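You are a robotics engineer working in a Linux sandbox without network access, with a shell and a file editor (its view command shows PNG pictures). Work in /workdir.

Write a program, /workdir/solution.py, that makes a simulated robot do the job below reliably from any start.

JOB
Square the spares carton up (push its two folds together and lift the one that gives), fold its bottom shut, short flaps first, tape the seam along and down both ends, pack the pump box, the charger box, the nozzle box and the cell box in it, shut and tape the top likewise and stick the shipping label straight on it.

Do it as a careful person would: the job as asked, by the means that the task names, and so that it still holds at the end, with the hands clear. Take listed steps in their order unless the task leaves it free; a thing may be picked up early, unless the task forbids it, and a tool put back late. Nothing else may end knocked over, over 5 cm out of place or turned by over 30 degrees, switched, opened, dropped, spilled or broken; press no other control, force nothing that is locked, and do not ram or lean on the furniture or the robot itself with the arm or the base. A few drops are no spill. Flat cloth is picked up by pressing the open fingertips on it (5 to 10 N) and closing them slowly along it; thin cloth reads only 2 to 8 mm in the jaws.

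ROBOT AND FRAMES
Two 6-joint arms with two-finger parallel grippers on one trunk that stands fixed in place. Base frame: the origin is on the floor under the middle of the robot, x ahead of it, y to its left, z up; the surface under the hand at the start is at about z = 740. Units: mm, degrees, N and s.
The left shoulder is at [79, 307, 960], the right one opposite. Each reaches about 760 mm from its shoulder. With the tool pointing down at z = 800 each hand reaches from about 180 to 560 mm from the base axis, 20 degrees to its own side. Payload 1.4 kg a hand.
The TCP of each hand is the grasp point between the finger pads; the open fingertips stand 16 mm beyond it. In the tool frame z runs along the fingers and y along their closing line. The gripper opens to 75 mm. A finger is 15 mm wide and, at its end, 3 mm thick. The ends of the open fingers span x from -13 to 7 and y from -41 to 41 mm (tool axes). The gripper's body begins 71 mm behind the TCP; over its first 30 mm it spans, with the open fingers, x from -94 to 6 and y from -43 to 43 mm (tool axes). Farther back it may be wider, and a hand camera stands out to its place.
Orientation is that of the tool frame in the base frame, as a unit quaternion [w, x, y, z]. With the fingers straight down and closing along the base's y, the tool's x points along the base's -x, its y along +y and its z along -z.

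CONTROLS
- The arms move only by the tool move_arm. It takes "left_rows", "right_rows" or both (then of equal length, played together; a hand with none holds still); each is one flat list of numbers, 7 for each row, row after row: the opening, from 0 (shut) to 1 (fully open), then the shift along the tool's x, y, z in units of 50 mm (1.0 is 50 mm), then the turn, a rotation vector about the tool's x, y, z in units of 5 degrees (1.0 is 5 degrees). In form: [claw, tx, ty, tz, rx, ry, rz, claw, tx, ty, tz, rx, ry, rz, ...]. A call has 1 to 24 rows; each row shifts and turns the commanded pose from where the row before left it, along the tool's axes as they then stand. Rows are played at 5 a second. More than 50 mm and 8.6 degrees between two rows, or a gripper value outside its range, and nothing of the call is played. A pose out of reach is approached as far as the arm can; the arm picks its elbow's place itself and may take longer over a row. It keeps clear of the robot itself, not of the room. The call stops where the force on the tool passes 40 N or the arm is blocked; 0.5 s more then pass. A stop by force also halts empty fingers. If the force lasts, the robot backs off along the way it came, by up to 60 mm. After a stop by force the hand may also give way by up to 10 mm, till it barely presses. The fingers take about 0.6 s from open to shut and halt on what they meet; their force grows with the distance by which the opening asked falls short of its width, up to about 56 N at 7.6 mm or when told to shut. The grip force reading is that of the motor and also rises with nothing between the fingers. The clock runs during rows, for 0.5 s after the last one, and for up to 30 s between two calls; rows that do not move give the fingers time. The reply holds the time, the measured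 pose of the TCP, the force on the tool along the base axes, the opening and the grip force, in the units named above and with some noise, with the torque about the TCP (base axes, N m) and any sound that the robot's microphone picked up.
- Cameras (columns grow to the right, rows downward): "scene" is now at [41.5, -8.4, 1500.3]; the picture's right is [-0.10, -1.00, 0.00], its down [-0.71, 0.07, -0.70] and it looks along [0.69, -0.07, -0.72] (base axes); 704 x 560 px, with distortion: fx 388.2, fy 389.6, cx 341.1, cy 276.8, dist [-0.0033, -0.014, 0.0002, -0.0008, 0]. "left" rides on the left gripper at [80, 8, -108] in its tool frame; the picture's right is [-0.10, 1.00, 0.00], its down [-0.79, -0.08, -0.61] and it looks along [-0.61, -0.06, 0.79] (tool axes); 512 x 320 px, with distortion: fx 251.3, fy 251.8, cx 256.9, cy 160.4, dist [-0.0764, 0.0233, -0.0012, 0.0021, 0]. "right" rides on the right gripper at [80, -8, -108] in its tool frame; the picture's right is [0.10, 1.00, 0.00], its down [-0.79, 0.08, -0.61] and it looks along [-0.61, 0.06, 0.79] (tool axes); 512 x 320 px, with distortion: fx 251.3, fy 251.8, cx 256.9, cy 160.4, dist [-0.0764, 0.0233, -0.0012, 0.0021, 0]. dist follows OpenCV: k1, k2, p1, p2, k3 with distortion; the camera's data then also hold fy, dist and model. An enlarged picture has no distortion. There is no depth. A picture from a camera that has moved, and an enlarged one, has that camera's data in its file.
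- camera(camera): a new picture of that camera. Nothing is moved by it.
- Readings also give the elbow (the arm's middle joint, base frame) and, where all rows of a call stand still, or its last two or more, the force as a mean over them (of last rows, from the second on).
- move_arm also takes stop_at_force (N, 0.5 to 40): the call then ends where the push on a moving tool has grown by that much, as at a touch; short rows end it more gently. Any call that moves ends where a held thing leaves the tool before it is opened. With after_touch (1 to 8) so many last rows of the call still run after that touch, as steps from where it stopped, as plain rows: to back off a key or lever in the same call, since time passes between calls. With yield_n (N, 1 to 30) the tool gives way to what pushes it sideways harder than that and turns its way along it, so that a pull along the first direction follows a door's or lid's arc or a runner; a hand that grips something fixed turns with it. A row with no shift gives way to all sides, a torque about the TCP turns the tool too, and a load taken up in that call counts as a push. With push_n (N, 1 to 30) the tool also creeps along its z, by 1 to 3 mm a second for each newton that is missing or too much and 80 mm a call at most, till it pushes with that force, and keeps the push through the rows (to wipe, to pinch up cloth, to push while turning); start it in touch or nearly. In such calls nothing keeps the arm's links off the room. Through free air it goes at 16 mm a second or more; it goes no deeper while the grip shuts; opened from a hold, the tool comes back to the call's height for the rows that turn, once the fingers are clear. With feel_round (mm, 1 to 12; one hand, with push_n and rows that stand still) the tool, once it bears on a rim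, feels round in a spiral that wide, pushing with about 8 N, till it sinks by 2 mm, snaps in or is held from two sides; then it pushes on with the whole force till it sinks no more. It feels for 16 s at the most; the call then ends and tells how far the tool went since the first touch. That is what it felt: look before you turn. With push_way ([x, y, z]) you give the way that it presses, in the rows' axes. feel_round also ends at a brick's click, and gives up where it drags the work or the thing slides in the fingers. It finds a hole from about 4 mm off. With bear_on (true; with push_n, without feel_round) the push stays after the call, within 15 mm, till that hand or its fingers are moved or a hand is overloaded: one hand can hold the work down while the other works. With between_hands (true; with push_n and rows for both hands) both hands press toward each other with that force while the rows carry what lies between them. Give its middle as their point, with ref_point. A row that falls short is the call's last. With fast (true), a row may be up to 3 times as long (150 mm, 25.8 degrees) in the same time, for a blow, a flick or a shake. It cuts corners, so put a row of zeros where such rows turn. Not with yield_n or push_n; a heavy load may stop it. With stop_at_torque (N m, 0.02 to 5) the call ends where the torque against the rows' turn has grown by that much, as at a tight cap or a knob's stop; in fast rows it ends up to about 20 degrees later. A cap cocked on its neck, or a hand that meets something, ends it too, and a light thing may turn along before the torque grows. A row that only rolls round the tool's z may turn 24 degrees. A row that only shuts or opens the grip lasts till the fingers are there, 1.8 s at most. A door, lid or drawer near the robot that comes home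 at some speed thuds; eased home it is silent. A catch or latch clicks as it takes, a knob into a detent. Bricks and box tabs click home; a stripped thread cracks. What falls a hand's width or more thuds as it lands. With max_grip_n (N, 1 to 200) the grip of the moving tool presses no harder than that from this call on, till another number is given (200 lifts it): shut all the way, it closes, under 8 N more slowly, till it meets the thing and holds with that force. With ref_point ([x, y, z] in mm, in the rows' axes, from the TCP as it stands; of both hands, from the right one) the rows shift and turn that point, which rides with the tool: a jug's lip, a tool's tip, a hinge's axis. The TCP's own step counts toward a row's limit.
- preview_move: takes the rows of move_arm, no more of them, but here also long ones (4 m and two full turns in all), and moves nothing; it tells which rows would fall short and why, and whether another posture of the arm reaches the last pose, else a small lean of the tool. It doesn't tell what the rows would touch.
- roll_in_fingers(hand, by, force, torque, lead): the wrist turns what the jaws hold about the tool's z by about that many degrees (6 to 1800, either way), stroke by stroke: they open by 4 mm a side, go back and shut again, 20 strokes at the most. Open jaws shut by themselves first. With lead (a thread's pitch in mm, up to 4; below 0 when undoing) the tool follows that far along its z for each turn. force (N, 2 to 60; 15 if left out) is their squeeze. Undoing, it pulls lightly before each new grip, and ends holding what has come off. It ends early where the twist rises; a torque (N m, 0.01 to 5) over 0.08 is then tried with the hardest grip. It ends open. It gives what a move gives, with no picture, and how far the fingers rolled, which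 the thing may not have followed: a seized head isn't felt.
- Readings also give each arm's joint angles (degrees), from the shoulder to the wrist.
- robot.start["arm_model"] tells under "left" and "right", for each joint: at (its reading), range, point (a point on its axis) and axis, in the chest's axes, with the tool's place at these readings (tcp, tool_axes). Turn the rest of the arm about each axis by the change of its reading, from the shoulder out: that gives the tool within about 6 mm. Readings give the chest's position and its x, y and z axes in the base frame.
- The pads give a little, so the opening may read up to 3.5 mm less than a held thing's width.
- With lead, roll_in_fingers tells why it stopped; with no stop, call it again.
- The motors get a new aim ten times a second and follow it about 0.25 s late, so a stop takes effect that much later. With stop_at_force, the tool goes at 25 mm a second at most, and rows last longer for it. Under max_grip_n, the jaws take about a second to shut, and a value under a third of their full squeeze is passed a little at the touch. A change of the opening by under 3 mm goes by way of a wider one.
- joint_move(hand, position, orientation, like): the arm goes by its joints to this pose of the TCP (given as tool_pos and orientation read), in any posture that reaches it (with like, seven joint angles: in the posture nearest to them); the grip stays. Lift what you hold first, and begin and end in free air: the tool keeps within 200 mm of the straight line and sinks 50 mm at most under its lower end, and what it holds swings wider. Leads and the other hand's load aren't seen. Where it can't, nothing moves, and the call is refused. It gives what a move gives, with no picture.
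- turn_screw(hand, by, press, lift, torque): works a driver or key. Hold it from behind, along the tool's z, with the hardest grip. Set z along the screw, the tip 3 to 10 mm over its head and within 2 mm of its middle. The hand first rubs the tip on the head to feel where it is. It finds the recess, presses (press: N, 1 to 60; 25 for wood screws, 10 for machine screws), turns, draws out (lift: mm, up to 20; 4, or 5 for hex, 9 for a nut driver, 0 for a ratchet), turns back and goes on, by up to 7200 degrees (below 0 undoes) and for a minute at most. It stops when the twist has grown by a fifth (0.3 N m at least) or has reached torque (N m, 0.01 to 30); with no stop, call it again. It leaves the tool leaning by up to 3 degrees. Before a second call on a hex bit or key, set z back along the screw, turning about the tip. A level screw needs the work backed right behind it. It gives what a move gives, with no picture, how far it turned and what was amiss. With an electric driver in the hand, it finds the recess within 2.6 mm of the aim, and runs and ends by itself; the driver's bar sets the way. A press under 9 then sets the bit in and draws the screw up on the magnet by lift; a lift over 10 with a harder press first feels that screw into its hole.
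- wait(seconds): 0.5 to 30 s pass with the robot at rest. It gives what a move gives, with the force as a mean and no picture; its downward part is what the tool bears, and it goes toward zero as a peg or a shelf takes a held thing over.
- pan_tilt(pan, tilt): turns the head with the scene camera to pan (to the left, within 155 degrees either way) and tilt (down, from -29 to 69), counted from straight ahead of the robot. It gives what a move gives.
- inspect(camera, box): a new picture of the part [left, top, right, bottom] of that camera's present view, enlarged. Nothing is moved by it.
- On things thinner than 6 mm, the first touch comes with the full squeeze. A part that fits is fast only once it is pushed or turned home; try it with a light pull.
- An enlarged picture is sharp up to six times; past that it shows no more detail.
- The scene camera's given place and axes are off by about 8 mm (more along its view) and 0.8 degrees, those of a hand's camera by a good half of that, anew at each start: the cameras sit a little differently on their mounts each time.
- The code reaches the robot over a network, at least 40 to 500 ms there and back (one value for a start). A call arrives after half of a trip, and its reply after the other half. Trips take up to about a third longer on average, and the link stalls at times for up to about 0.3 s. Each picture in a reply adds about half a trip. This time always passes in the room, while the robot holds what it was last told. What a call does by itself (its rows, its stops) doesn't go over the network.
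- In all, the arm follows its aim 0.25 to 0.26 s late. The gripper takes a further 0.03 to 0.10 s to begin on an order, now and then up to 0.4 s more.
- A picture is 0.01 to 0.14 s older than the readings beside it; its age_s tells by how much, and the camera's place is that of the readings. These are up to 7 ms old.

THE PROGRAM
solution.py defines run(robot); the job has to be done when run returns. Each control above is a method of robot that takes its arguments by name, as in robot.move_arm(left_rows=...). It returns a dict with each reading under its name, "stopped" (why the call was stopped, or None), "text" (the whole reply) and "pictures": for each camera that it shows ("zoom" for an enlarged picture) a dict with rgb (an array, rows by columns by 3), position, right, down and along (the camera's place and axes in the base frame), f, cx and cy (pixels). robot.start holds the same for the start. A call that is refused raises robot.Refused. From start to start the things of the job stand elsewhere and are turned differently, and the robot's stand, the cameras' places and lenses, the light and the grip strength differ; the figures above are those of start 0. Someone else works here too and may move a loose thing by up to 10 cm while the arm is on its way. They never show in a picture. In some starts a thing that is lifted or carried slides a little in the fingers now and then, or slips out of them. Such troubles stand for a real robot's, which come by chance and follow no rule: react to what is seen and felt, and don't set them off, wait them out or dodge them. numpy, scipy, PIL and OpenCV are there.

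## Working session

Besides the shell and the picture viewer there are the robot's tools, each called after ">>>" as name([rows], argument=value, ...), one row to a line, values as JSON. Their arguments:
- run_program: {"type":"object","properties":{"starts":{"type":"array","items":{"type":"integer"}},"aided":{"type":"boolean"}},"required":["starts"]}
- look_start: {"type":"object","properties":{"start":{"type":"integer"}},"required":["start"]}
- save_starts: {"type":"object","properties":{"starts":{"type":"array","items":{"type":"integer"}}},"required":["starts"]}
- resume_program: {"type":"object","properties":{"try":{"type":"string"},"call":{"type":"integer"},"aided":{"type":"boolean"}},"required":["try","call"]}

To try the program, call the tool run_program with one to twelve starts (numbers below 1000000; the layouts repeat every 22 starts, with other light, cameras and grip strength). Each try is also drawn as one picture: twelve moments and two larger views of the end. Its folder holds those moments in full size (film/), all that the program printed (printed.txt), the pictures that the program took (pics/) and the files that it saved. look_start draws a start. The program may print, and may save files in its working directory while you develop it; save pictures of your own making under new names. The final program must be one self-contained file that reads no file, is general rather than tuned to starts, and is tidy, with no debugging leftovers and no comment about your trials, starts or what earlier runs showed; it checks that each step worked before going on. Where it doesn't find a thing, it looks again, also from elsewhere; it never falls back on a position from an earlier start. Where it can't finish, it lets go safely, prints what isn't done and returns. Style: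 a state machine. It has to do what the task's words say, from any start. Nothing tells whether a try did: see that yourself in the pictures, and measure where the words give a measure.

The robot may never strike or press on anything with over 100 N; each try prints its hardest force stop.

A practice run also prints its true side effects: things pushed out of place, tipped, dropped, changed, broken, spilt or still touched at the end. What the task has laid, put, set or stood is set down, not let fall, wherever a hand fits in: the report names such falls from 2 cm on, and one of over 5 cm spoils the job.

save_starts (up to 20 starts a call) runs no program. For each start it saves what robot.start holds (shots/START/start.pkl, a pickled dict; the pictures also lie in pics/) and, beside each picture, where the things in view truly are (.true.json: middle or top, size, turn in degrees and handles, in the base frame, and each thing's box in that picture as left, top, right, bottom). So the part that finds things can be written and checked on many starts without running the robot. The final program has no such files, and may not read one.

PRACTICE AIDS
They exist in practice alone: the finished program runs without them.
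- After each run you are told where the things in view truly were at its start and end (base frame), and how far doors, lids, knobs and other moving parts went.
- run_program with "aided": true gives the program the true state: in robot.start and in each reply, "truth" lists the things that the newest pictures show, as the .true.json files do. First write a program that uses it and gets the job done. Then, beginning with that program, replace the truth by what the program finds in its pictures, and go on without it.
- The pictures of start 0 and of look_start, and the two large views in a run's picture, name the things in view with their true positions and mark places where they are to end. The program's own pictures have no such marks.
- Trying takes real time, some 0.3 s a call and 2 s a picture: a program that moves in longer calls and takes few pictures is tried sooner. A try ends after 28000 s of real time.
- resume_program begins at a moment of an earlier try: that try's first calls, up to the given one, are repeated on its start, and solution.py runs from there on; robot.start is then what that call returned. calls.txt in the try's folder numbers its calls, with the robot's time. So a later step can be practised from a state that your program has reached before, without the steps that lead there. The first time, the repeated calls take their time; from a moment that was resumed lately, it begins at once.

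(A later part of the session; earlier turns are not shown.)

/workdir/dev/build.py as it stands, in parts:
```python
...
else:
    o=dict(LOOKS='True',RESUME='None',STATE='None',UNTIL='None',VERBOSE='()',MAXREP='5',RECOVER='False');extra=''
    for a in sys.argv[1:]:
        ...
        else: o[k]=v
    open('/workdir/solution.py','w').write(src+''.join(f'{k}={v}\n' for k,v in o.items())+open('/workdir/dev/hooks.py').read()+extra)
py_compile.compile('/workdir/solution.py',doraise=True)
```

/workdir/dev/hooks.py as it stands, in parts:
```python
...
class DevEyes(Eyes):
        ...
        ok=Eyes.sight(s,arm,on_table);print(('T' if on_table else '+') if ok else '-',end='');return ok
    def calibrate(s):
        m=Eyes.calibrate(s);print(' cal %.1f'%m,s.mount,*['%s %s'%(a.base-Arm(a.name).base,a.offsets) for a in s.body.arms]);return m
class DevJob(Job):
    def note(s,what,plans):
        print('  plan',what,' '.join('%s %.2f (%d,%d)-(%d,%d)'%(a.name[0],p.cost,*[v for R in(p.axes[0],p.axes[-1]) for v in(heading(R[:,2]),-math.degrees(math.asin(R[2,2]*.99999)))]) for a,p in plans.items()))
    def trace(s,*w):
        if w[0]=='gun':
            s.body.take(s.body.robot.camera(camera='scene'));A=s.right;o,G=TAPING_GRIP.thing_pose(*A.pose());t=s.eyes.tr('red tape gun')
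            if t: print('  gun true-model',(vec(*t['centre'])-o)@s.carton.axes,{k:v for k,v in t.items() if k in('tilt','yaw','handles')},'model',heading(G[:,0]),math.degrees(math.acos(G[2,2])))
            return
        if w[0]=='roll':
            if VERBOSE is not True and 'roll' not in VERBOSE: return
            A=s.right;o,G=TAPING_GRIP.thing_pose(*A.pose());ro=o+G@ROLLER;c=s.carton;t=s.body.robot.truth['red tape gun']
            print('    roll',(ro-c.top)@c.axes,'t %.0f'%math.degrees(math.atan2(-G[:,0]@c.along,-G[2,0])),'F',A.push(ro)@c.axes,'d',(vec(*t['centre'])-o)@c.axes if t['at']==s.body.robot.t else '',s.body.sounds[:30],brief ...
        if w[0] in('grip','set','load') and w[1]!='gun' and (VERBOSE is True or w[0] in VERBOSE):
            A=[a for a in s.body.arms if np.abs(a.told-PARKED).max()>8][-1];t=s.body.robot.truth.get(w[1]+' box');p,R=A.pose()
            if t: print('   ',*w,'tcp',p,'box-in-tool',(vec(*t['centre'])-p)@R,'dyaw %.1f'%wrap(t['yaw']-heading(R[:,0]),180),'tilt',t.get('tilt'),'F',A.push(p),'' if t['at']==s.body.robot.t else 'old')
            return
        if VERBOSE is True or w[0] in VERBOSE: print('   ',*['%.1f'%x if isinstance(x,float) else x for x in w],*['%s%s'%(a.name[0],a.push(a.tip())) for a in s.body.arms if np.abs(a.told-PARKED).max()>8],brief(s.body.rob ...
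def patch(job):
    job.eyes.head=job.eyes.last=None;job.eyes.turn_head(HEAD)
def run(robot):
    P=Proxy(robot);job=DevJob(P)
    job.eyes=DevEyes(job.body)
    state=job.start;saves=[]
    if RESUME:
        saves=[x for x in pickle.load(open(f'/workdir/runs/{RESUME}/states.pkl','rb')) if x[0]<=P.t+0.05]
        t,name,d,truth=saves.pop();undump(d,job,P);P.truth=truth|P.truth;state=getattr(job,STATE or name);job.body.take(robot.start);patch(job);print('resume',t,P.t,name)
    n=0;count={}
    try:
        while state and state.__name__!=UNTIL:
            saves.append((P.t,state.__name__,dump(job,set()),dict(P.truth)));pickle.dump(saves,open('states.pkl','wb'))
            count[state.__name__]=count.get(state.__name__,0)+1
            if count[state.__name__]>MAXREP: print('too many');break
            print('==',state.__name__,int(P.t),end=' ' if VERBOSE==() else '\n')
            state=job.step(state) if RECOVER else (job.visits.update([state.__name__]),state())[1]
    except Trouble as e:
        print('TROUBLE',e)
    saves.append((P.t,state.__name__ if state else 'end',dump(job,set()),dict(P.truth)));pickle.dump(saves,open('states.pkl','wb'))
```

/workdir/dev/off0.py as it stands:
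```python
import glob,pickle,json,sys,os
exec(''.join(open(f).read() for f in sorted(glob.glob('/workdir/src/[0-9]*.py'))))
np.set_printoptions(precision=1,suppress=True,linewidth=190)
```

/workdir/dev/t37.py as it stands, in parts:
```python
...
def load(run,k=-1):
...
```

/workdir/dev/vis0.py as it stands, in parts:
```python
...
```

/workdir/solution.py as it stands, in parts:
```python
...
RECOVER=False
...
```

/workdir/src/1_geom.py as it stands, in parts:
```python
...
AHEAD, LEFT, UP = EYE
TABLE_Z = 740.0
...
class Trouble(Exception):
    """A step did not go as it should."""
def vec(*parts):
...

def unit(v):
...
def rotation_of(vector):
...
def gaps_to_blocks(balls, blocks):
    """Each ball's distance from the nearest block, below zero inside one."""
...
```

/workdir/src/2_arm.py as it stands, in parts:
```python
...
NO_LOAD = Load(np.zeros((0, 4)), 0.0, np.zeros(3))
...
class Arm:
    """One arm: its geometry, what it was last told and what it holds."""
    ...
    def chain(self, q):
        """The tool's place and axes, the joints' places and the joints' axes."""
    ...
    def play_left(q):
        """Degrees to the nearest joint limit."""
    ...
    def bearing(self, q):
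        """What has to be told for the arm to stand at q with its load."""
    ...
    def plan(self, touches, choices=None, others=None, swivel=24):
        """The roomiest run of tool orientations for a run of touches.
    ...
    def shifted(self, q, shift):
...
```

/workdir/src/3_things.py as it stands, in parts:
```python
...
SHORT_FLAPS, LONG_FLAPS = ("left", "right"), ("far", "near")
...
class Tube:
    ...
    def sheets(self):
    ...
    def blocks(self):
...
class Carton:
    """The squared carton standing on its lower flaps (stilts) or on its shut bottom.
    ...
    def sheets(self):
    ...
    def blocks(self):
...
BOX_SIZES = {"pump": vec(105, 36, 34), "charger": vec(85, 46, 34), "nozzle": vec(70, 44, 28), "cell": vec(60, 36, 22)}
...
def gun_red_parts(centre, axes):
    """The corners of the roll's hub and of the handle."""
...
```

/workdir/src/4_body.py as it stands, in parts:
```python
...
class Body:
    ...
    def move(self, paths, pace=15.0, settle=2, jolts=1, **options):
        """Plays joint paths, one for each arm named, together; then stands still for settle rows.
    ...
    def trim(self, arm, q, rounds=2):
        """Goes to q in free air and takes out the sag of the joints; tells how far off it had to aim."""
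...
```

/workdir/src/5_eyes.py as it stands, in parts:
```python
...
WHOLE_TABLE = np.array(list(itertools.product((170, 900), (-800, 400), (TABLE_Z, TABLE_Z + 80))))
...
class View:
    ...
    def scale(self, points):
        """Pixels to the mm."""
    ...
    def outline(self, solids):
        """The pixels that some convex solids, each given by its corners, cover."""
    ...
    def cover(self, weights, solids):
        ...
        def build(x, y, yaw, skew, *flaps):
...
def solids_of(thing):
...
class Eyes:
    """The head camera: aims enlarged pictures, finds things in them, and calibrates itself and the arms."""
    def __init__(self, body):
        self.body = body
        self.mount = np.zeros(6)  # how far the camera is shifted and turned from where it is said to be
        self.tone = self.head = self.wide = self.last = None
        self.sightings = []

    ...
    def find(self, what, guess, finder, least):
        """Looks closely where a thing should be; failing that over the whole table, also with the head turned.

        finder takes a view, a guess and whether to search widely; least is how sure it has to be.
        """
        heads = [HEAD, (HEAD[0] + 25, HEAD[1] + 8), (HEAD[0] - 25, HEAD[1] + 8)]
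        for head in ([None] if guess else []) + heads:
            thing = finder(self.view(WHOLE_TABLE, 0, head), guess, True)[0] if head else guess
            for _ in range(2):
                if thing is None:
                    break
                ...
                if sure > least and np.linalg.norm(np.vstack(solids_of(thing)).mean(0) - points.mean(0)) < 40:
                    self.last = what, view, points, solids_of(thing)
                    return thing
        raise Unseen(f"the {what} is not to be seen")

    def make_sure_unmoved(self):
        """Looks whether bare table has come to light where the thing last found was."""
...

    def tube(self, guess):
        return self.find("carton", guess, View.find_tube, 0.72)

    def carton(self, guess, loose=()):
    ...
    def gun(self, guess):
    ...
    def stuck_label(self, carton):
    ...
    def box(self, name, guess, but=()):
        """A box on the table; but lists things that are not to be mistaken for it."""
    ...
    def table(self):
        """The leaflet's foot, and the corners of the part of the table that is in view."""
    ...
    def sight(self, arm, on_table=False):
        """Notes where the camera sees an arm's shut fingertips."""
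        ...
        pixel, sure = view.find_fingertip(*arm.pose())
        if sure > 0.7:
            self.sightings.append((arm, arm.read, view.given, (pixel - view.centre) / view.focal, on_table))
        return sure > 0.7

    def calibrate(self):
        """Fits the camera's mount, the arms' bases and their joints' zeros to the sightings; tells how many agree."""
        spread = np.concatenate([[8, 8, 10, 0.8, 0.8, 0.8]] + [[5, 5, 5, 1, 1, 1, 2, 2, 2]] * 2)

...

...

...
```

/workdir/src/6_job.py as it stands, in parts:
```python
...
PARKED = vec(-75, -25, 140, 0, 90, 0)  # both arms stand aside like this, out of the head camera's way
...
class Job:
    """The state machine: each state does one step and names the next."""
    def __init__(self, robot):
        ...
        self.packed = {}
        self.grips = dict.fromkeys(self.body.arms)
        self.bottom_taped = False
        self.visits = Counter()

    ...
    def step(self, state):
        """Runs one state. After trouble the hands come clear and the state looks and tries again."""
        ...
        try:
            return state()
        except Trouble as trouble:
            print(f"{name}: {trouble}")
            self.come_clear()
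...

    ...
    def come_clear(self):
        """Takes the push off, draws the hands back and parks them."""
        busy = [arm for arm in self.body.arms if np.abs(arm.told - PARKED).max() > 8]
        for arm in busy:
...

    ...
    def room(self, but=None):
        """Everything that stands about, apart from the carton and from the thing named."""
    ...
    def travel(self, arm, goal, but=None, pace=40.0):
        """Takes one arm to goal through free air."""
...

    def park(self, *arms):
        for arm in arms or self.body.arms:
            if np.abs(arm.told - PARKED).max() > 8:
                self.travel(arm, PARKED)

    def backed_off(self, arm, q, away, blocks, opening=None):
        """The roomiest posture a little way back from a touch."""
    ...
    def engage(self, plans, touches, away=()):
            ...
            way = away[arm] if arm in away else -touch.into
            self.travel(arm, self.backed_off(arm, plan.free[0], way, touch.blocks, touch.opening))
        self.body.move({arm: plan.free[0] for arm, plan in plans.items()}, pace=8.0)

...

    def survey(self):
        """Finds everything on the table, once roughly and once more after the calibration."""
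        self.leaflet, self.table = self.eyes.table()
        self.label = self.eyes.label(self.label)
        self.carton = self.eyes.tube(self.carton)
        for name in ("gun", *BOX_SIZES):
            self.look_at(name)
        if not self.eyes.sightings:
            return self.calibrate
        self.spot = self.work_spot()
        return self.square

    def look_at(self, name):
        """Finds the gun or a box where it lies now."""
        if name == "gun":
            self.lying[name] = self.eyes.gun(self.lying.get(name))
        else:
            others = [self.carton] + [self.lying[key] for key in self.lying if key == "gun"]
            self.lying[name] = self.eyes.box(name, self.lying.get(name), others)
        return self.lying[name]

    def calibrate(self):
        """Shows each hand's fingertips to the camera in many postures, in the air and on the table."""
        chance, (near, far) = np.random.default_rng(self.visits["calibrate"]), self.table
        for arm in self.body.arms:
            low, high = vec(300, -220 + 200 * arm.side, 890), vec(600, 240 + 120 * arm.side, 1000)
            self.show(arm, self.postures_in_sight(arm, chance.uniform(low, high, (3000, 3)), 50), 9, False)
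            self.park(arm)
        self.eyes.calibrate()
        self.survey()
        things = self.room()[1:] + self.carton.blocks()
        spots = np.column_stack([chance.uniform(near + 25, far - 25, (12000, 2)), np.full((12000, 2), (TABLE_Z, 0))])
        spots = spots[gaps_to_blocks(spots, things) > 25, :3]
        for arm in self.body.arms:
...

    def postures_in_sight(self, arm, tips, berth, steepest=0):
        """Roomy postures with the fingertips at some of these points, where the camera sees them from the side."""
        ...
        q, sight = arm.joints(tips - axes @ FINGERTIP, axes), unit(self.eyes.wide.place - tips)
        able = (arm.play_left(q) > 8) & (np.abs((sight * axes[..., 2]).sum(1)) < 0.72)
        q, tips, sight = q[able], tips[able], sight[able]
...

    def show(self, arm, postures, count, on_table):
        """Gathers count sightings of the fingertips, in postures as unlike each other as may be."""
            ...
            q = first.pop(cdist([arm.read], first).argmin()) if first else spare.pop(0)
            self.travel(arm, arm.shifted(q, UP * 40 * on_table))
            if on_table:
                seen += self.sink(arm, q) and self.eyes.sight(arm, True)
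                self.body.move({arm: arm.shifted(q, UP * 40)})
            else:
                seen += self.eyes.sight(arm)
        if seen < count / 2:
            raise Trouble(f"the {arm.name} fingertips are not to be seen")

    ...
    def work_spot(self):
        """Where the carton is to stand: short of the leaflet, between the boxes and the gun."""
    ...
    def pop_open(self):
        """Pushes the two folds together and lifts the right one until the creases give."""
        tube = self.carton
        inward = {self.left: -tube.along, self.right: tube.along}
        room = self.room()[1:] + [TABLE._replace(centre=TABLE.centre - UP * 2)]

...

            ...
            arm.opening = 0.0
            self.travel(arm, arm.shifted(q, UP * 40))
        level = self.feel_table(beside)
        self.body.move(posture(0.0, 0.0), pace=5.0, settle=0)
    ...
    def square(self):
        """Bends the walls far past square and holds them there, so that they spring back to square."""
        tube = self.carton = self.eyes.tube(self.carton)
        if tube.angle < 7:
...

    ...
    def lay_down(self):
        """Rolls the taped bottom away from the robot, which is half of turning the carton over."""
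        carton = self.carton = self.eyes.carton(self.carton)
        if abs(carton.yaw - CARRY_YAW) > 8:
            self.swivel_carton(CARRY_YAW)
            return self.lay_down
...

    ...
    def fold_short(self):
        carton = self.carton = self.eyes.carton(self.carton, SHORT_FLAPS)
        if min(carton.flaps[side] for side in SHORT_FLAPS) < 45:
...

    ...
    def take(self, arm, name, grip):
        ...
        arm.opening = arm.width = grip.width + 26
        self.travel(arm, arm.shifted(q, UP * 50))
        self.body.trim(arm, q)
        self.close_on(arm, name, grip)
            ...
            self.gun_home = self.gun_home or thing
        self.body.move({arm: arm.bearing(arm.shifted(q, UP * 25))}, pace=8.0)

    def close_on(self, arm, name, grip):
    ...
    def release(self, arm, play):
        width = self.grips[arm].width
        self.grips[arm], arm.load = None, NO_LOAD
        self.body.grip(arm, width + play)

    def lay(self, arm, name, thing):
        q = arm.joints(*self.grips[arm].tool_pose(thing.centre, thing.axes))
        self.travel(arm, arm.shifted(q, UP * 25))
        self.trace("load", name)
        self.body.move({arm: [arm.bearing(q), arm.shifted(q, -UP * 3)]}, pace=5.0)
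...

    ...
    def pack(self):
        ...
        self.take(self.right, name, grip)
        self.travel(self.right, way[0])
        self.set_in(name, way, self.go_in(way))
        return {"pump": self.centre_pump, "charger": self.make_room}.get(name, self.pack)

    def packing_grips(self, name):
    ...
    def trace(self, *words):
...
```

```bash
cd /workdir; python3 -c "
import numpy as np;print(np.load('/tmp/mount.npy'))"; cat > dev/t40.py <<'E'
exec(open('/workdir/dev/vis0.py').read())
log=[l for l in pickle.load(open(glob.glob('/workdir/runs/059*/cal.pkl')[0],'rb')) if l[3]]
Q=np.array([l[0] for l in log]);TOLD=np.array([l[1] for l in log]);P=np.array([l[2]['centre'] for l in log],float);print(len(Q),log[0][2])
A=Arm('right')
def torque(q):
    p,R,pts,lines=A.chain(q);ms=[(p+R@vec(-30,0,-105),7.5,6),(pts[:,4],4.,4),(pts[:,3],4.,3),((pts[:,2]+pts[:,3])/2,5.,3),(pts[:,2],6.,2),(p,1.3,6)]
    t=0
    for c,w,n in ms: t=t+(np.cross(c[:,None]-pts,-UP*w)*lines).sum(-1)/1000*(np.arange(6)<n)
    return t
T=torque(Q);print('torque',T.mean(0),T.std(0))
def fit(name,**use):
    sizes=dict(box=3,off=6,shift=3,tilt=3,flex=6,sign=6,play=6,gain=6,links=8,rule=6);keys=['box']+list(use)
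    def un(x):
        d={k:np.zeros(n) for k,n in sizes.items()};i=0
        for k in keys: d[k]=x[i:i+sizes[k]];i+=sizes[k]
        return d
    def res(x):
        d=un(x);q=Q+d['off']+d['flex']*T+d['sign']*np.tanh(T/.15)+d['play']*np.tanh((TOLD-Q)/.3)+d['gain']*(Q-Q.mean(0))/100
        p,R,pts,_=A.chain(q);L=d['links'];p=p+unit(pts[:,2]-pts[:,1])*L[0]+unit(pts[:,3]-pts[:,2])*L[1]+unit(pts[:,4]-pts[:,3])*L[2]+_[:,1]*L[3]+unit(pts[:,1]-pts[:,0])*L[4]+_[:,4]*L[5]
        c=(p+R@d['box']-A.base)@rotation_of(d['tilt']).T+A.base+d['shift']
        return np.r_[(c-P).ravel(),x[3:]*.08]
    r=least_squares(res,np.zeros(sum(sizes[k] for k in keys)));e=r.fun[:P.size].reshape(-1,3)
    np.set_printoptions(precision=2);print(name,'rms %.2f'%np.sqrt((e**2).sum(1).mean()),' '.join('%s%s'%(k,un(r.x)[k]) for k in keys))
for u in ('off','off shift','off shift tilt','off flex','off flex shift','off flex shift tilt','off sign shift','off play shift','off gain shift','off links shift','off flex sign play shift','off flex sign play gain links shift tilt'): fit(u,**dict.fromkeys(u.split()))
E
python3 dev/t40.py
```

```text
[-12.74353699   1.07308751   7.10734355   0.39550358   0.66022746
   0.44778749]
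61 {'name': 'pump box', 'centre': [388.0, -356.0, 907.0], 'size': [105.0, 36.0, 34.0], 'yaw': -2.0, 'tilt': 54, 'foot_top_z': [853.0, 961.0], 'at': 771.8}
torque [ 0.   5.6  5.4  0.8 -0.   0. ] [0.  2.3 0.5 0.5 0.3 0.1]
off rms 3.80 box[10.56 -0.7   5.52] off[ 0.27  0.75 -0.39  1.01  0.97  0.02]
off shift rms 1.31 box[10.27 -0.91  3.4 ] off[0.33 0.01 0.54 1.44 1.44 0.01] shift[7.19 2.69 0.07]
off shift tilt rms 1.17 box[10.21 -0.97  3.44] off[0.16 0.68 0.65 1.35 1.42 0.  ] shift[ 7.33  2.65 -0.86] tilt[ 0.1  -0.9   0.16]
off flex rms 3.53 box[11.19 -0.62  5.82] off[ 0.31  1.18 -1.01  0.86  1.06 -0.  ] flex[ 0.   -0.06  0.07  0.37 -0.28  8.36]
off flex shift rms 1.14 box[10.23 -0.86  3.94] off[ 0.31 -0.82  0.75  1.31  1.44  0.  ] flex[ 0.    0.07 -0.01  0.25  0.34 -1.43] shift[ 7.73  2.93 -0.78]
off flex shift tilt rms 1.00 box[10.3  -0.95  4.31] off[ 0.16 -0.04  0.8   1.2   1.43 -0.  ] flex[ 0.    0.06  0.01  0.27  0.67 -0.36] shift[ 7.78  2.83 -0.95] tilt[ 0.17 -0.93  0.15]
off sign shift rms 1.30 box[10.32 -0.91  3.54] off[ 0.33  0.    0.28  1.3   1.44 -0.01] sign[ 0.    0.01  0.28  0.15  0.05 -0.05] shift[7.2  2.71 0.38]
off play shift rms 1.23 box[10.42 -0.93  3.75] off[ 0.31 -0.04  0.54  1.39  1.32 -0.  ] play[-0.15 -0.03 -0.03 -0.1  -0.22 -0.23] shift[7.12 2.57 0.35]
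off gain shift rms 1.17 box[10.02 -0.92  3.6 ] off[ 0.32 -0.35  0.58  1.64  1.43 -0.  ] gain[-0.07  0.62 -0.07 -0.28 -0.04  0.4 ] shift[ 7.63  2.8  -1.32]
off links shift rms 1.18 box[10.29 -0.91  3.43] off[0.32 0.18 0.25 1.74 1.44 0.  ] links[ 0.74 -0.18  0.12  0.29 -1.85 -1.17  0.    0.  ] shift[ 7.92  2.62 -1.4 ]
off flex sign play shift rms 1.07 box[10.3  -0.88  3.76] off[ 0.31 -0.4   0.44  1.36  1.3   0.  ] flex[-0.    0.06 -0.04  0.21 -0.59 -2.58] sign[-0.   -0.4   0.44 -0.04  0.24 -0.14] play[-0.14 -0.04 -0.04 -0.08 -0.27 -0.21] shift[ 7.73  2.74 -1.21]
off flex sign play gain links shift tilt rms 0.87 box[10.29 -1.    3.99] off[ 0.15 -0.06  0.48  1.22  1.37 -0.  ] flex[ 0.    0.09 -0.01  0.28 -0.18 -0.92] sign[-0.   -0.07  0.48  0.02  0.19  0.09] play[-0.19 -0.01 -0.   -0.02 -0.17 -0.19] gain[ 0.14 -0.75 -0.42 -0.4   0.01  0.29] links[ 1.45  1.1   1.75 -0.15 -2.08 -0.11  0.    0.  ] shift[ 8.23  2.71 -1.07] tilt[ 0.25 -1.08  0.15]
```

```bash
cd /workdir; python3 - <<'E'
p='/workdir/src/5_eyes.py';s=open(p).read()
a=s.index('    def make_sure_unmoved');b=s.index('    def tube(self, guess)')
s=s[:a]+'''    def missing(self, things):
        """The names of those things in whose place bare table has come to light."""
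        view = self.view(WHOLE_TABLE, 0)
        bare, names = (view.bare() > 0.3) * view.clear, []
        for name, thing in things.items():
            solids = (gun_red_parts(thing.centre, thing.axes) if isinstance(thing, Gun) else
                      thing.sheets()[4:] if isinstance(thing, Carton) else solids_of(thing))
            limit = min(0.25 * view.outline(solids).sum(), 2500 * view.scale(solids[0][0]) ** 2)
            if view.cover(bare, solids) > limit:
                names.append(name)
        return names

'''+s[b:]
s=s.replace("                    self.last = what, view, points, solids_of(thing)\n","")
s=s.replace("self.tone = self.head = self.wide = self.last = None","self.tone = self.head = self.wide = None")
s=s.replace("[[5, 5, 5, 1, 1, 1, 2, 2, 2]] * 2","[[2, 2, 2, 1, 1, 1, 2, 2, 2]] * 2")
s=s.replace("if sure > 0.7:\n            self.sightings","if sure > 0.8:\n            self.sightings").replace("return sure > 0.7","return sure > 0.8")
open(p,'w').write(s)

p='/workdir/src/6_job.py';s=open(p).read()
a=s.index('    def survey(self):');b=s.index('    def postures_in_sight')
s=s[:a]+'''    def survey(self):
        """Finds everything on the table; anew after each stage of the calibration."""
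        self.leaflet, self.table = self.eyes.table()
        self.label = self.eyes.label(self.label)
        for name in ("carton", "gun", *BOX_SIZES):
            self.look_at(name)
        if not self.eyes.sightings:
            return self.calibrate_in_air
        if not any(sighting[-1] for sighting in self.eyes.sightings):
            return self.calibrate_on_table
        return self.square

    def calibrate_in_air(self):
        """Shows each hand's fingertips to the camera in many postures."""
        chance = np.random.default_rng(self.visits["calibrate_in_air"])
        for arm in self.body.arms:
            low, high = vec(300, -220 + 200 * arm.side, 890), vec(600, 240 + 120 * arm.side, 1000)
            self.show(arm, self.postures_in_sight(arm, chance.uniform(low, high, (3000, 3)), 50), 9, False)
        if self.eyes.calibrate() < 12:
            raise Trouble("the camera and the arms do not agree")
        return self.survey

    def calibrate_on_table(self):
        """Shows the fingertips as they rest on the table, which ties the camera and the arms to its height."""
        chance, (near, far) = np.random.default_rng(self.visits["calibrate_on_table"]), self.table
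        spots = np.column_stack([chance.uniform(near + 25, far - 25, (12000, 2)), np.full((12000, 2), (TABLE_Z, 0))])
        spots = spots[gaps_to_blocks(spots, self.room()[1:] + self.carton.blocks()) > 25, :3]
        for arm in self.body.arms:
            self.show(arm, self.postures_in_sight(arm, spots, 22, 55), 3, True)
        self.eyes.calibrate()
        return self.survey

'''+s[b:]
s=s.replace("able = (arm.play_left(q) > 8) & (np.abs","able = (arm.play_left(q) > 12) & (q[:, 3] > -35) & (np.abs")
s=s.replace('''            self.travel(arm, arm.shifted(q, UP * 40 * on_table))
            if on_table:
                seen +=''','''            if on_table:
                self.approach(arm, arm.shifted(q, UP * 40))
                seen +=''')
s=s.replace('''            else:
                seen += self.eyes.sight(arm)
''','''            else:
                self.travel(arm, q)
                seen += self.eyes.sight(arm)
        self.park(arm)
''')
s=s.replace('''    def park(self, *arms):
        for arm in arms or self.body.arms:
            if np.abs(arm.told - PARKED).max() > 8:
                self.travel(arm, PARKED)
''','''    def approach(self, arm, goal):
        """Takes one arm close to the things, and makes sure that none has been moved meanwhile."""
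        self.travel(arm, goal)
        for name in self.eyes.missing(self.lying | {"carton": self.carton}):
            raise Trouble(f"the {name} is no longer where it was")

    def look_round(self):
        for name in self.eyes.missing(self.lying | {"carton": self.carton}):
            self.look_at(name)

    def look_at(self, name, loose=()):
        """Finds the carton, the gun or a box where it is now; loose names the flaps to be measured."""
        if name == "carton":
            standing = isinstance(self.carton, Carton)
            self.carton = self.eyes.carton(self.carton, loose) if standing else self.eyes.tube(self.carton)
            return self.carton
        if name == "gun":
            self.lying[name] = self.eyes.gun(self.lying.get(name))
        else:
            others = [self.carton] + [self.lying[key] for key in self.lying if key == "gun"]
            self.lying[name] = self.eyes.box(name, self.lying.get(name), others)
        return self.lying[name]

    def park(self, *arms):
        """An empty hand goes aside; one that holds something goes back to where it lifted that."""
        for arm in arms or self.body.arms:
            if np.abs(arm.told - self.rest[arm]).max() > 8:
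                self.travel(arm, self.rest[arm])
''')
s=s.replace('''        self.grips = dict.fromkeys(self.body.arms)
''','''        self.grips = dict.fromkeys(self.body.arms)
        self.rest = dict.fromkeys(self.body.arms, PARKED)
''')
s=s.replace('''        try:
            return state()
''','''        try:
            if self.lying:
                self.look_round()
            return state()
''')
s=s.replace("busy = [arm for arm in self.body.arms if np.abs(arm.told - PARKED).max() > 8]","busy = [arm for arm in self.body.arms if np.abs(arm.told - self.rest[arm]).max() > 8]")
s=s.replace("            self.travel(arm, self.backed_off(arm, plan.free[0], way, touch.blocks, touch.opening))","            self.approach(arm, self.backed_off(arm, plan.free[0], way, touch.blocks, touch.opening))")
s=s.replace("            self.travel(arm, arm.shifted(q, UP * 40))\n        level = self.feel_table","            self.approach(arm, arm.shifted(q, UP * 40))\n        level = self.feel_table")
s=s.replace("        self.travel(arm, arm.shifted(q, UP * 50))\n        self.body.trim(arm, q)","        self.approach(arm, arm.shifted(q, UP * 50))\n        self.body.trim(arm, q)")
s=s.replace('''        self.body.move({arm: arm.bearing(arm.shifted(q, UP * 25))}, pace=8.0)
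''','''        self.rest[arm] = arm.shifted(q, UP * 25)
        self.body.move({arm: arm.bearing(self.rest[arm])}, pace=8.0)
''')
s=s.replace("        self.grips[arm], arm.load = None, NO_LOAD\n","        self.grips[arm], self.rest[arm], arm.load = None, PARKED, NO_LOAD\n")
s=s.replace("        self.travel(arm, arm.shifted(q, UP * 25))\n        self.trace(\"load\"","        self.approach(arm, arm.shifted(q, UP * 25))\n        self.trace(\"load\"")
s=s.replace("        self.travel(self.right, way[0])\n","        self.approach(self.right, way[0])\n")
s=s.replace("tube = self.carton = self.eyes.tube(self.carton)","tube = self.look_at(\"carton\")")
s=s.replace("carton = self.carton = self.eyes.carton(self.carton)","carton = self.look_at(\"carton\")")
s=s.replace("carton = self.carton = self.eyes.carton(self.carton, ","carton = self.look_at(\"carton\", ")
s=s.replace("        self.carton = self.eyes.carton(self.carton)\n","        self.look_at(\"carton\", LONG_FLAPS)\n")
s=s.replace('''self.eyes.carton(self.carton)
        self.carton, grip = carton, self.packing_grips("pump")[0]''','''self.look_at("carton")
        grip = self.packing_grips("pump")[0]''')
s=s.replace('''self.eyes.carton(self.carton)
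        self.carton = carton
''','''self.look_at("carton")
''')
s=s.replace('''self.eyes.carton(self.carton)
        self.carton, label = carton, self.eyes.stuck_label(carton)''','''self.look_at("carton")
        label = self.eyes.stuck_label(carton)''')
s=s.replace('''        tube = self.carton
        result = Carton(*self.spot''','''        tube = self.look_at("carton")
        if not tube.shut:
            self.spot = self.work_spot()
        result = Carton(*self.spot''')
open(p,'w').write(s)
p='/workdir/dev/hooks.py';s=open(p).read()
s=s.replace("job.eyes.head=job.eyes.last=None","job.eyes.head=None")
s=s.replace("state=job.step(state) if RECOVER else (job.visits.update([state.__name__]),state())[1]","state=job.step(state)")
s=s.replace("class DevJob(Job):\n","""class Halt(Exception): pass
class DevJob(Job):
    def come_clear(s):
        s.troubles=getattr(s,'troubles',0)+1
        if s.troubles>RECOVER: raise Halt()
        Job.come_clear(s)
""")
s=s.replace("    except Trouble as e:\n        print('TROUBLE',e)","    except Halt: print('HALT')")
s=s.replace("print(' cal %.1f'%m","print(' cal %d'%m")
s=s.replace("    def calibrate(s):\n","    def missing(s,things):\n        r=Eyes.missing(s,things)\n        if r: print('  missing',r)\n        return r\n    def calibrate(s):\n")
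open(p,'w').write(s)
p='/workdir/dev/build.py';s=open(p).read()
s=s.replace("RECOVER='False'","RECOVER='2'")
open(p,'w').write(s)
E
grep -n "self.eyes.carton\|self.eyes.tube" src/6_job.py; python3 dev/build.py UNTIL=pack MAXREP=7
```

```text
113:            self.carton = self.eyes.carton(self.carton, loose) if standing else self.eyes.tube(self.carton)
822:        carton = self.carton = self.eyes.carton(carton.folded(far=90, near=90))
```

>>> run_program(starts=[18], aided=true)

```text
start 18: the program ran to its end; ended at 978 s after 519 calls; force stops 0; side effects: none; picture: runs/064_start18/film.png
truly, at the start (base frame, mm): spares carton middle [425.0, -50.0, 742.0], turned -90.0 degrees; pump box middle [311.0, 191.0, 757.0], turned 59.0 degrees; spares carton inside top [380.0, -50.0, 828.0], turned -90.0 degrees; charger box middle [534.0, 256.0, 757.0], turned 55.0 degrees; nozzle box middle [419.0, 256.0, 754.0], turned 120.0 degrees; cell box middle [472.0, 149.0, 751.0], turned -112.0 degrees; shipping label middle [665.0, 160.0, 815.0], turned -90.0 degrees; spares carton front bottom flap middle [331.0, -50.0, 742.0], turned to 0.0 degrees (shut 90.0, open 0.0); spares carton left bottom flap middle [335.0, -15.0, 749.0], turned to 0.0 degrees (shut 90.0, open 0.0); spares carton back bottom flap middle [331.0, -220.0, 752.0], turned to 0.0 degrees (shut 90.0, open 0.0); spares carton left wall middle [425.0, -15.0, 749.0], turned to 2.0 degrees (shut 90.0, open 0.0); spares carton back wall middle [425.0, -220.0, 752.0], turned to 178.0 degrees (shut 90.0, open 0.0); spares carton front top flap middle [519.0, -50.0, 742.0], turned to 0.0 degrees (shut 90.0, open 0.0); spares carton left top flap middle [515.0, -15.0, 749.0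], turned to 0.0 degrees (shut 90.0, open 0.0); spares carton back top flap middle [519.0, -220.0, 752.0], turned to 0.0 degrees (shut 90.0, open 0.0); folded teal t-shirt middle [307.0, 496.0, 769.0], turned -89.0 degrees
truly, at the end (base frame, mm): spares carton middle [478.0, -144.0, 792.0], turned -88.0 degrees; pump box middle [311.0, 191.0, 757.0], turned 59.0 degrees; spares carton inside top [392.0, -146.0, 748.0], turned -88.0 degrees; charger box middle [534.0, 256.0, 757.0], turned 55.0 degrees; nozzle box middle [419.0, 256.0, 754.0], turned 120.0 degrees; cell box middle [554.0, 160.0, 751.0], turned -108.0 degrees; shipping label middle [665.0, 160.0, 815.0], turned -90.0 degrees; folded teal t-shirt middle [307.0, 496.0, 769.0], turned -89.0 degrees; folded teal t-shirt middle [315.0, 487.0, 749.0], turned -91.0 degrees
truly, parts that move: spares carton front bottom flap turns from 90 (shut) to 0 (open) degrees: 0 at the start, 0 to 90.3 on the way, 90 at the end; spares carton left bottom flap turns from 90 (shut) to 0 (open) degrees: 0 at the start, 0 to 156.4 on the way, 90.5 at the end; spares carton back bottom flap turns from 90 (shut) to 0 (open) degrees: 0 at the start, 0 to 90.4 on the way, 90 at the end; spares carton left wall turns from 90 (shut) to 0 (open) degrees: 2 at the start, 2 to 135 on the way, 91.5 at the end; spares carton back wall turns from 90 (shut) to 0 (open) degrees: 178 at the start, 45 to 178 on the way, 88.5 at the end; spares carton front top flap turns from 90 (shut) to 0 (open) degrees: 0 at the start, 0 to 3.9 on the way, 0.8 at the end; spares carton left top flap turns from 90 (shut) to 0 (open) degrees: 0 at the start, 0 to 0 on the way, 0 at the end; spares carton back top flap turns from 90 (shut) to 0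 (open) degrees: 0 at the start, -2.3 to 1.9 on the way, 0.3 at the end
see tube [ 420.9 -140.5] yaw -0.8 ang 88.5 err [ 0  8  0 -6]
  see tube [ 420.7 -140.7] yaw -0.7 ang 88.6 err [ 0  8  0 -6]
== stand 404   see tube [ 420.7 -140.7] yaw -0.7 ang 88.6 err [ 0  8  0 -6]
  plan carry l 0.06 (-79,11)-(-93,5) r 0.29 (82,20)-(76,15)
== fold_short 453   see carton [ 398.  -149.9] yaw 1.9 l 7 r -2 f 0 n 0 err [ 2 -7 -1  7 -2  0 -1]
  plan fold l 0.05 (-83,16)-(-87,53) r 0.12 (61,21)-(88,55)
== fold_short 506   see carton [ 400.6 -153.9] yaw 1.8 l 77 r 63 f 0 n 0 err [ 3 -8 -1  9 -2  0 -1]
== crease_short 506   see carton [ 400.5 -154.3] yaw 2.1 l 77 r 63 f 0 n 0 err [ 3 -9 -1  9 -1  0 -1]
  plan crease l 0.10 (-50,54)-(-50,54)
  !! stop 527.7 stopped in row 3 (left hand): the held thing left the tool; the commanded p [4.9, -5.0, -0.5] [0.1, -0.3, 0.4]
== crease_short 547   see carton [ 408.9 -160.2] yaw 7.1 l 96 r 64 f 0 n 0 err [  3 -11  -1   1   0   0  -1]
  plan crease r 0.09 (61,54)-(61,54)
== crease_short 580   see carton [ 405.6 -151.8] yaw 7.4 l 95 r 95 f 0 n 0 err [  3 -11  -1   1   1   0  -1]
== fold_long 580   see carton [ 401.2 -151.1] yaw 7.9 l 95 r 95 f -4 n 5 err [ -2 -10   0   1   1  -4   4]
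  plan swivel l 0.04 (-92,16)-(-81,18) r 0.11 (79,29)-(85,32)
== fold_long 621   see carton [ 399.7 -145.8] yaw 39.5 l 95 r 95 f -4 n 4 err [-4 -7 -1  1  4 -4  4]
  plan fold l 0.08 (-95,21)-(-69,58) r 0.03 (59,24)-(67,39)
== fold_long 678   see carton [ 400.6 -145.2] yaw 39.1 l 95 r 95 f 52 n 54 err [-1 -6 -2  1  4 -1  1]
== fetch_gun 678 red[491 -465 11] == fetch_gun 706 red[522 -484 44] == tape 719   see carton [ 400.8 -145.1] yaw 39.2 l 95 r 95 f 52 n 54 err [-1 -6 -2  1  4 -1  1]
  plan tape l 0.02 (-48,61)-(-48,61)
  plan anchor l 0.40 (-102,33)-(-102,33)
  see carton [ 400.5 -143.8] yaw 39.3 l 95 r 95 f 90 n 90 err [-2 -6 -2  1  4  0  0]
  gun true-model [13.3  4.2  8. ] {'yaw': 133.0, 'tilt': 89, 'handles': [[593.0, -354.0, 1086.0]]} model 129.5124828557432 90.02960398100961
== put_gun_down 814 == lay_down 848   see carton [ 401.4 -145.8] yaw 39.1 l 95 r 95 f 90 n 90 err [ 0 -7 -2  1  4  0  0]
  plan swivel l 0.02 (-52,19)-(-52,19) r 0.07 (75,29)-(75,29)
== lay_down 881   see carton [ 386.6 -143.7] yaw -5.0 l 95 r 95 f 90 n 90 err [ 0 -7 -1  1  4  0  0]
  plan carry l 0.06 (-89,5)-(-99,11) r 0.22 (76,15)-(79,18)
== square 928   see tube [ 390.4 -144.3] yaw 0.3 ang 87.5 err [-1 -1 -1 -2]
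== stand 928   see tube [ 390.3 -144.2] yaw 0.4 ang 87.4 err [-1 -1 -1 -3]
  plan carry l 0.30 (-78,11)-(-105,16) r 0.18 (79,18)-(82,20)
```

```bash
cd /workdir; head -c 2600 runs/064_start18/printed.txt
```

```text
== start 0 == survey 6   table [ 584.2 -139.1    0.9] [ 239.1 -596.2  581.5  319.6] shi(-14 -4 0)   see tube [417.3 -53. ] yaw 0.5 ang 0.4 err [-8 -3  1 -2] red[492 -458 12] pum(-10 -5 1) cha(-15 -0 0) noz(-12 -5 0) cel(-11 -5 0)
== calibrate_in_air 23 ++++++++++++++++++ cal 16 [ 1.9 -7.7  2.   0.1  0.2  0.9] [-1.   3.4  0.1] [ 0.1  0.2  0.4 -2.4 -2.1  1.7] [ 0.7 -3.  -0.3] [-1.1  0.   0.4 -0.1 -0.1  0.2]
== survey 101   missing ['pump', 'charger', 'nozzle', 'cell', 'carton']
pum(3 -6 -0) cha(4 -8 -0) noz(4 -7 -1) cel(3 -9 0)
  see tube [426.5 -62.7] yaw -0.3 ang 0.7 err [ 2 -7  0 -1]
  table [ 593.7 -144.1   -0.3] [ 246.3 -600.3  591.   319.2] shi(3 -10 -1)   see tube [426.8 -62.6] yaw -0.2 ang 0.5 err [ 3 -7  0 -1]
red[495 -464 11] pum(3 -6 -0) cha(4 -9 -0) noz(4 -7 -1) cel(3 -9 -0)
== calibrate_on_table 101 TT-TTTT cal 22 [  0.6 -19.    1.1  -0.9   0.4   0.8] [-1.3  3.5  1.4] [ 0.3  0.2 -0.1 -1.3 -1.8 -0.2] [ 0.6 -3.1  2.4] [-1.1  0.7  0.2  0.1  0.3 -0.3]
== survey 198   table [ 588.3 -144.2   -0.4] [ 242.6 -602.1  585.6  319.9] shi(-2 -11 -1)   see tube [422.6 -63.5] yaw -0.2 ang 0.5 err [-1 -7  0 -2]
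red[491 -464 11] pum(0 -5 -0) cha(-1 -9 -0) noz(1 -7 -1) cel(-2 -10 -0)
== square 198   see tube [422.5 -64. ] yaw -0.1 ang 0.5 err [-1 -8  0 -1]
== pop_open 198   plan pop l 0.14 (-75,55)-(-75,55) r 0.31 (35,49)-(35,49)
== square 253   missing ['carton']
  see tube [419.1 -70.6] yaw 0.5 ang 19.8 err [-2 -6  0  1]
  see tube [419.1 -70.5] yaw 0.5 ang 19.8 err [-2 -5  0  1]
== raise_walls 253   plan raise l 0.87 (-62,36)-(-62,36) r 0.09 (2,59)-(-33,52)
== square 306   see tube [417.6 -68.7] yaw -0.6 ang 56.2 err [-1 -7 -1  2]
  plan square l 0.44 (-70,16)-(-81,14) r 0.07 (81,21)-(82,38)
== square 360   missing ['carton']
  see tube [ 422.4 -112.4] yaw -1.1 ang 95.0 err [  0 -11  -1   1]
  see tube [ 422.3 -112.5] yaw -1.3 ang 95.0 err [  0 -12  -1   1]
  plan square l 0.57 (-83,14)-(-82,7) r 0.01 (88,42)-(88,42)
== square 404   missing ['carton']
  see tube [ 420.9 -140.5] yaw -0.8 ang 88.5 err [ 0  8  0 -6]
  see tube [ 420.7 -140.7] yaw -0.7 ang 88.6 err [ 0  8  0 -6]
== stand 404   see tube [ 420.7 -140.7] yaw -0.7 ang 88.6 err [ 0  8  0 -6]
  plan carry l 0.06 (-79,11)-(-93,5) r 0.29 (82,20)-(76,15)
== fold_short 453   see carton [ 398.  -149.9] yaw 1.9 l 7 r -2 f 0 n 0 err [ 2 -7 -1  7 -2  0 -1]
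  plan fold l 0.05 (-83,16)-(-87,53) r 0.12 (61,21)-(88,55)
== fold_short 506   see carton [ 400.6 -153.9] yaw 1.8 l 77 r 63 f 0 n 0 err [ 3 -8 -1  9 -2  0 -1]
== crease_short 506   see carton [ 400.5 -154.3] yaw 2.1 l 77 r 63 f 0 n 0 err [ 3 -9 -1  9 -1  0 
```

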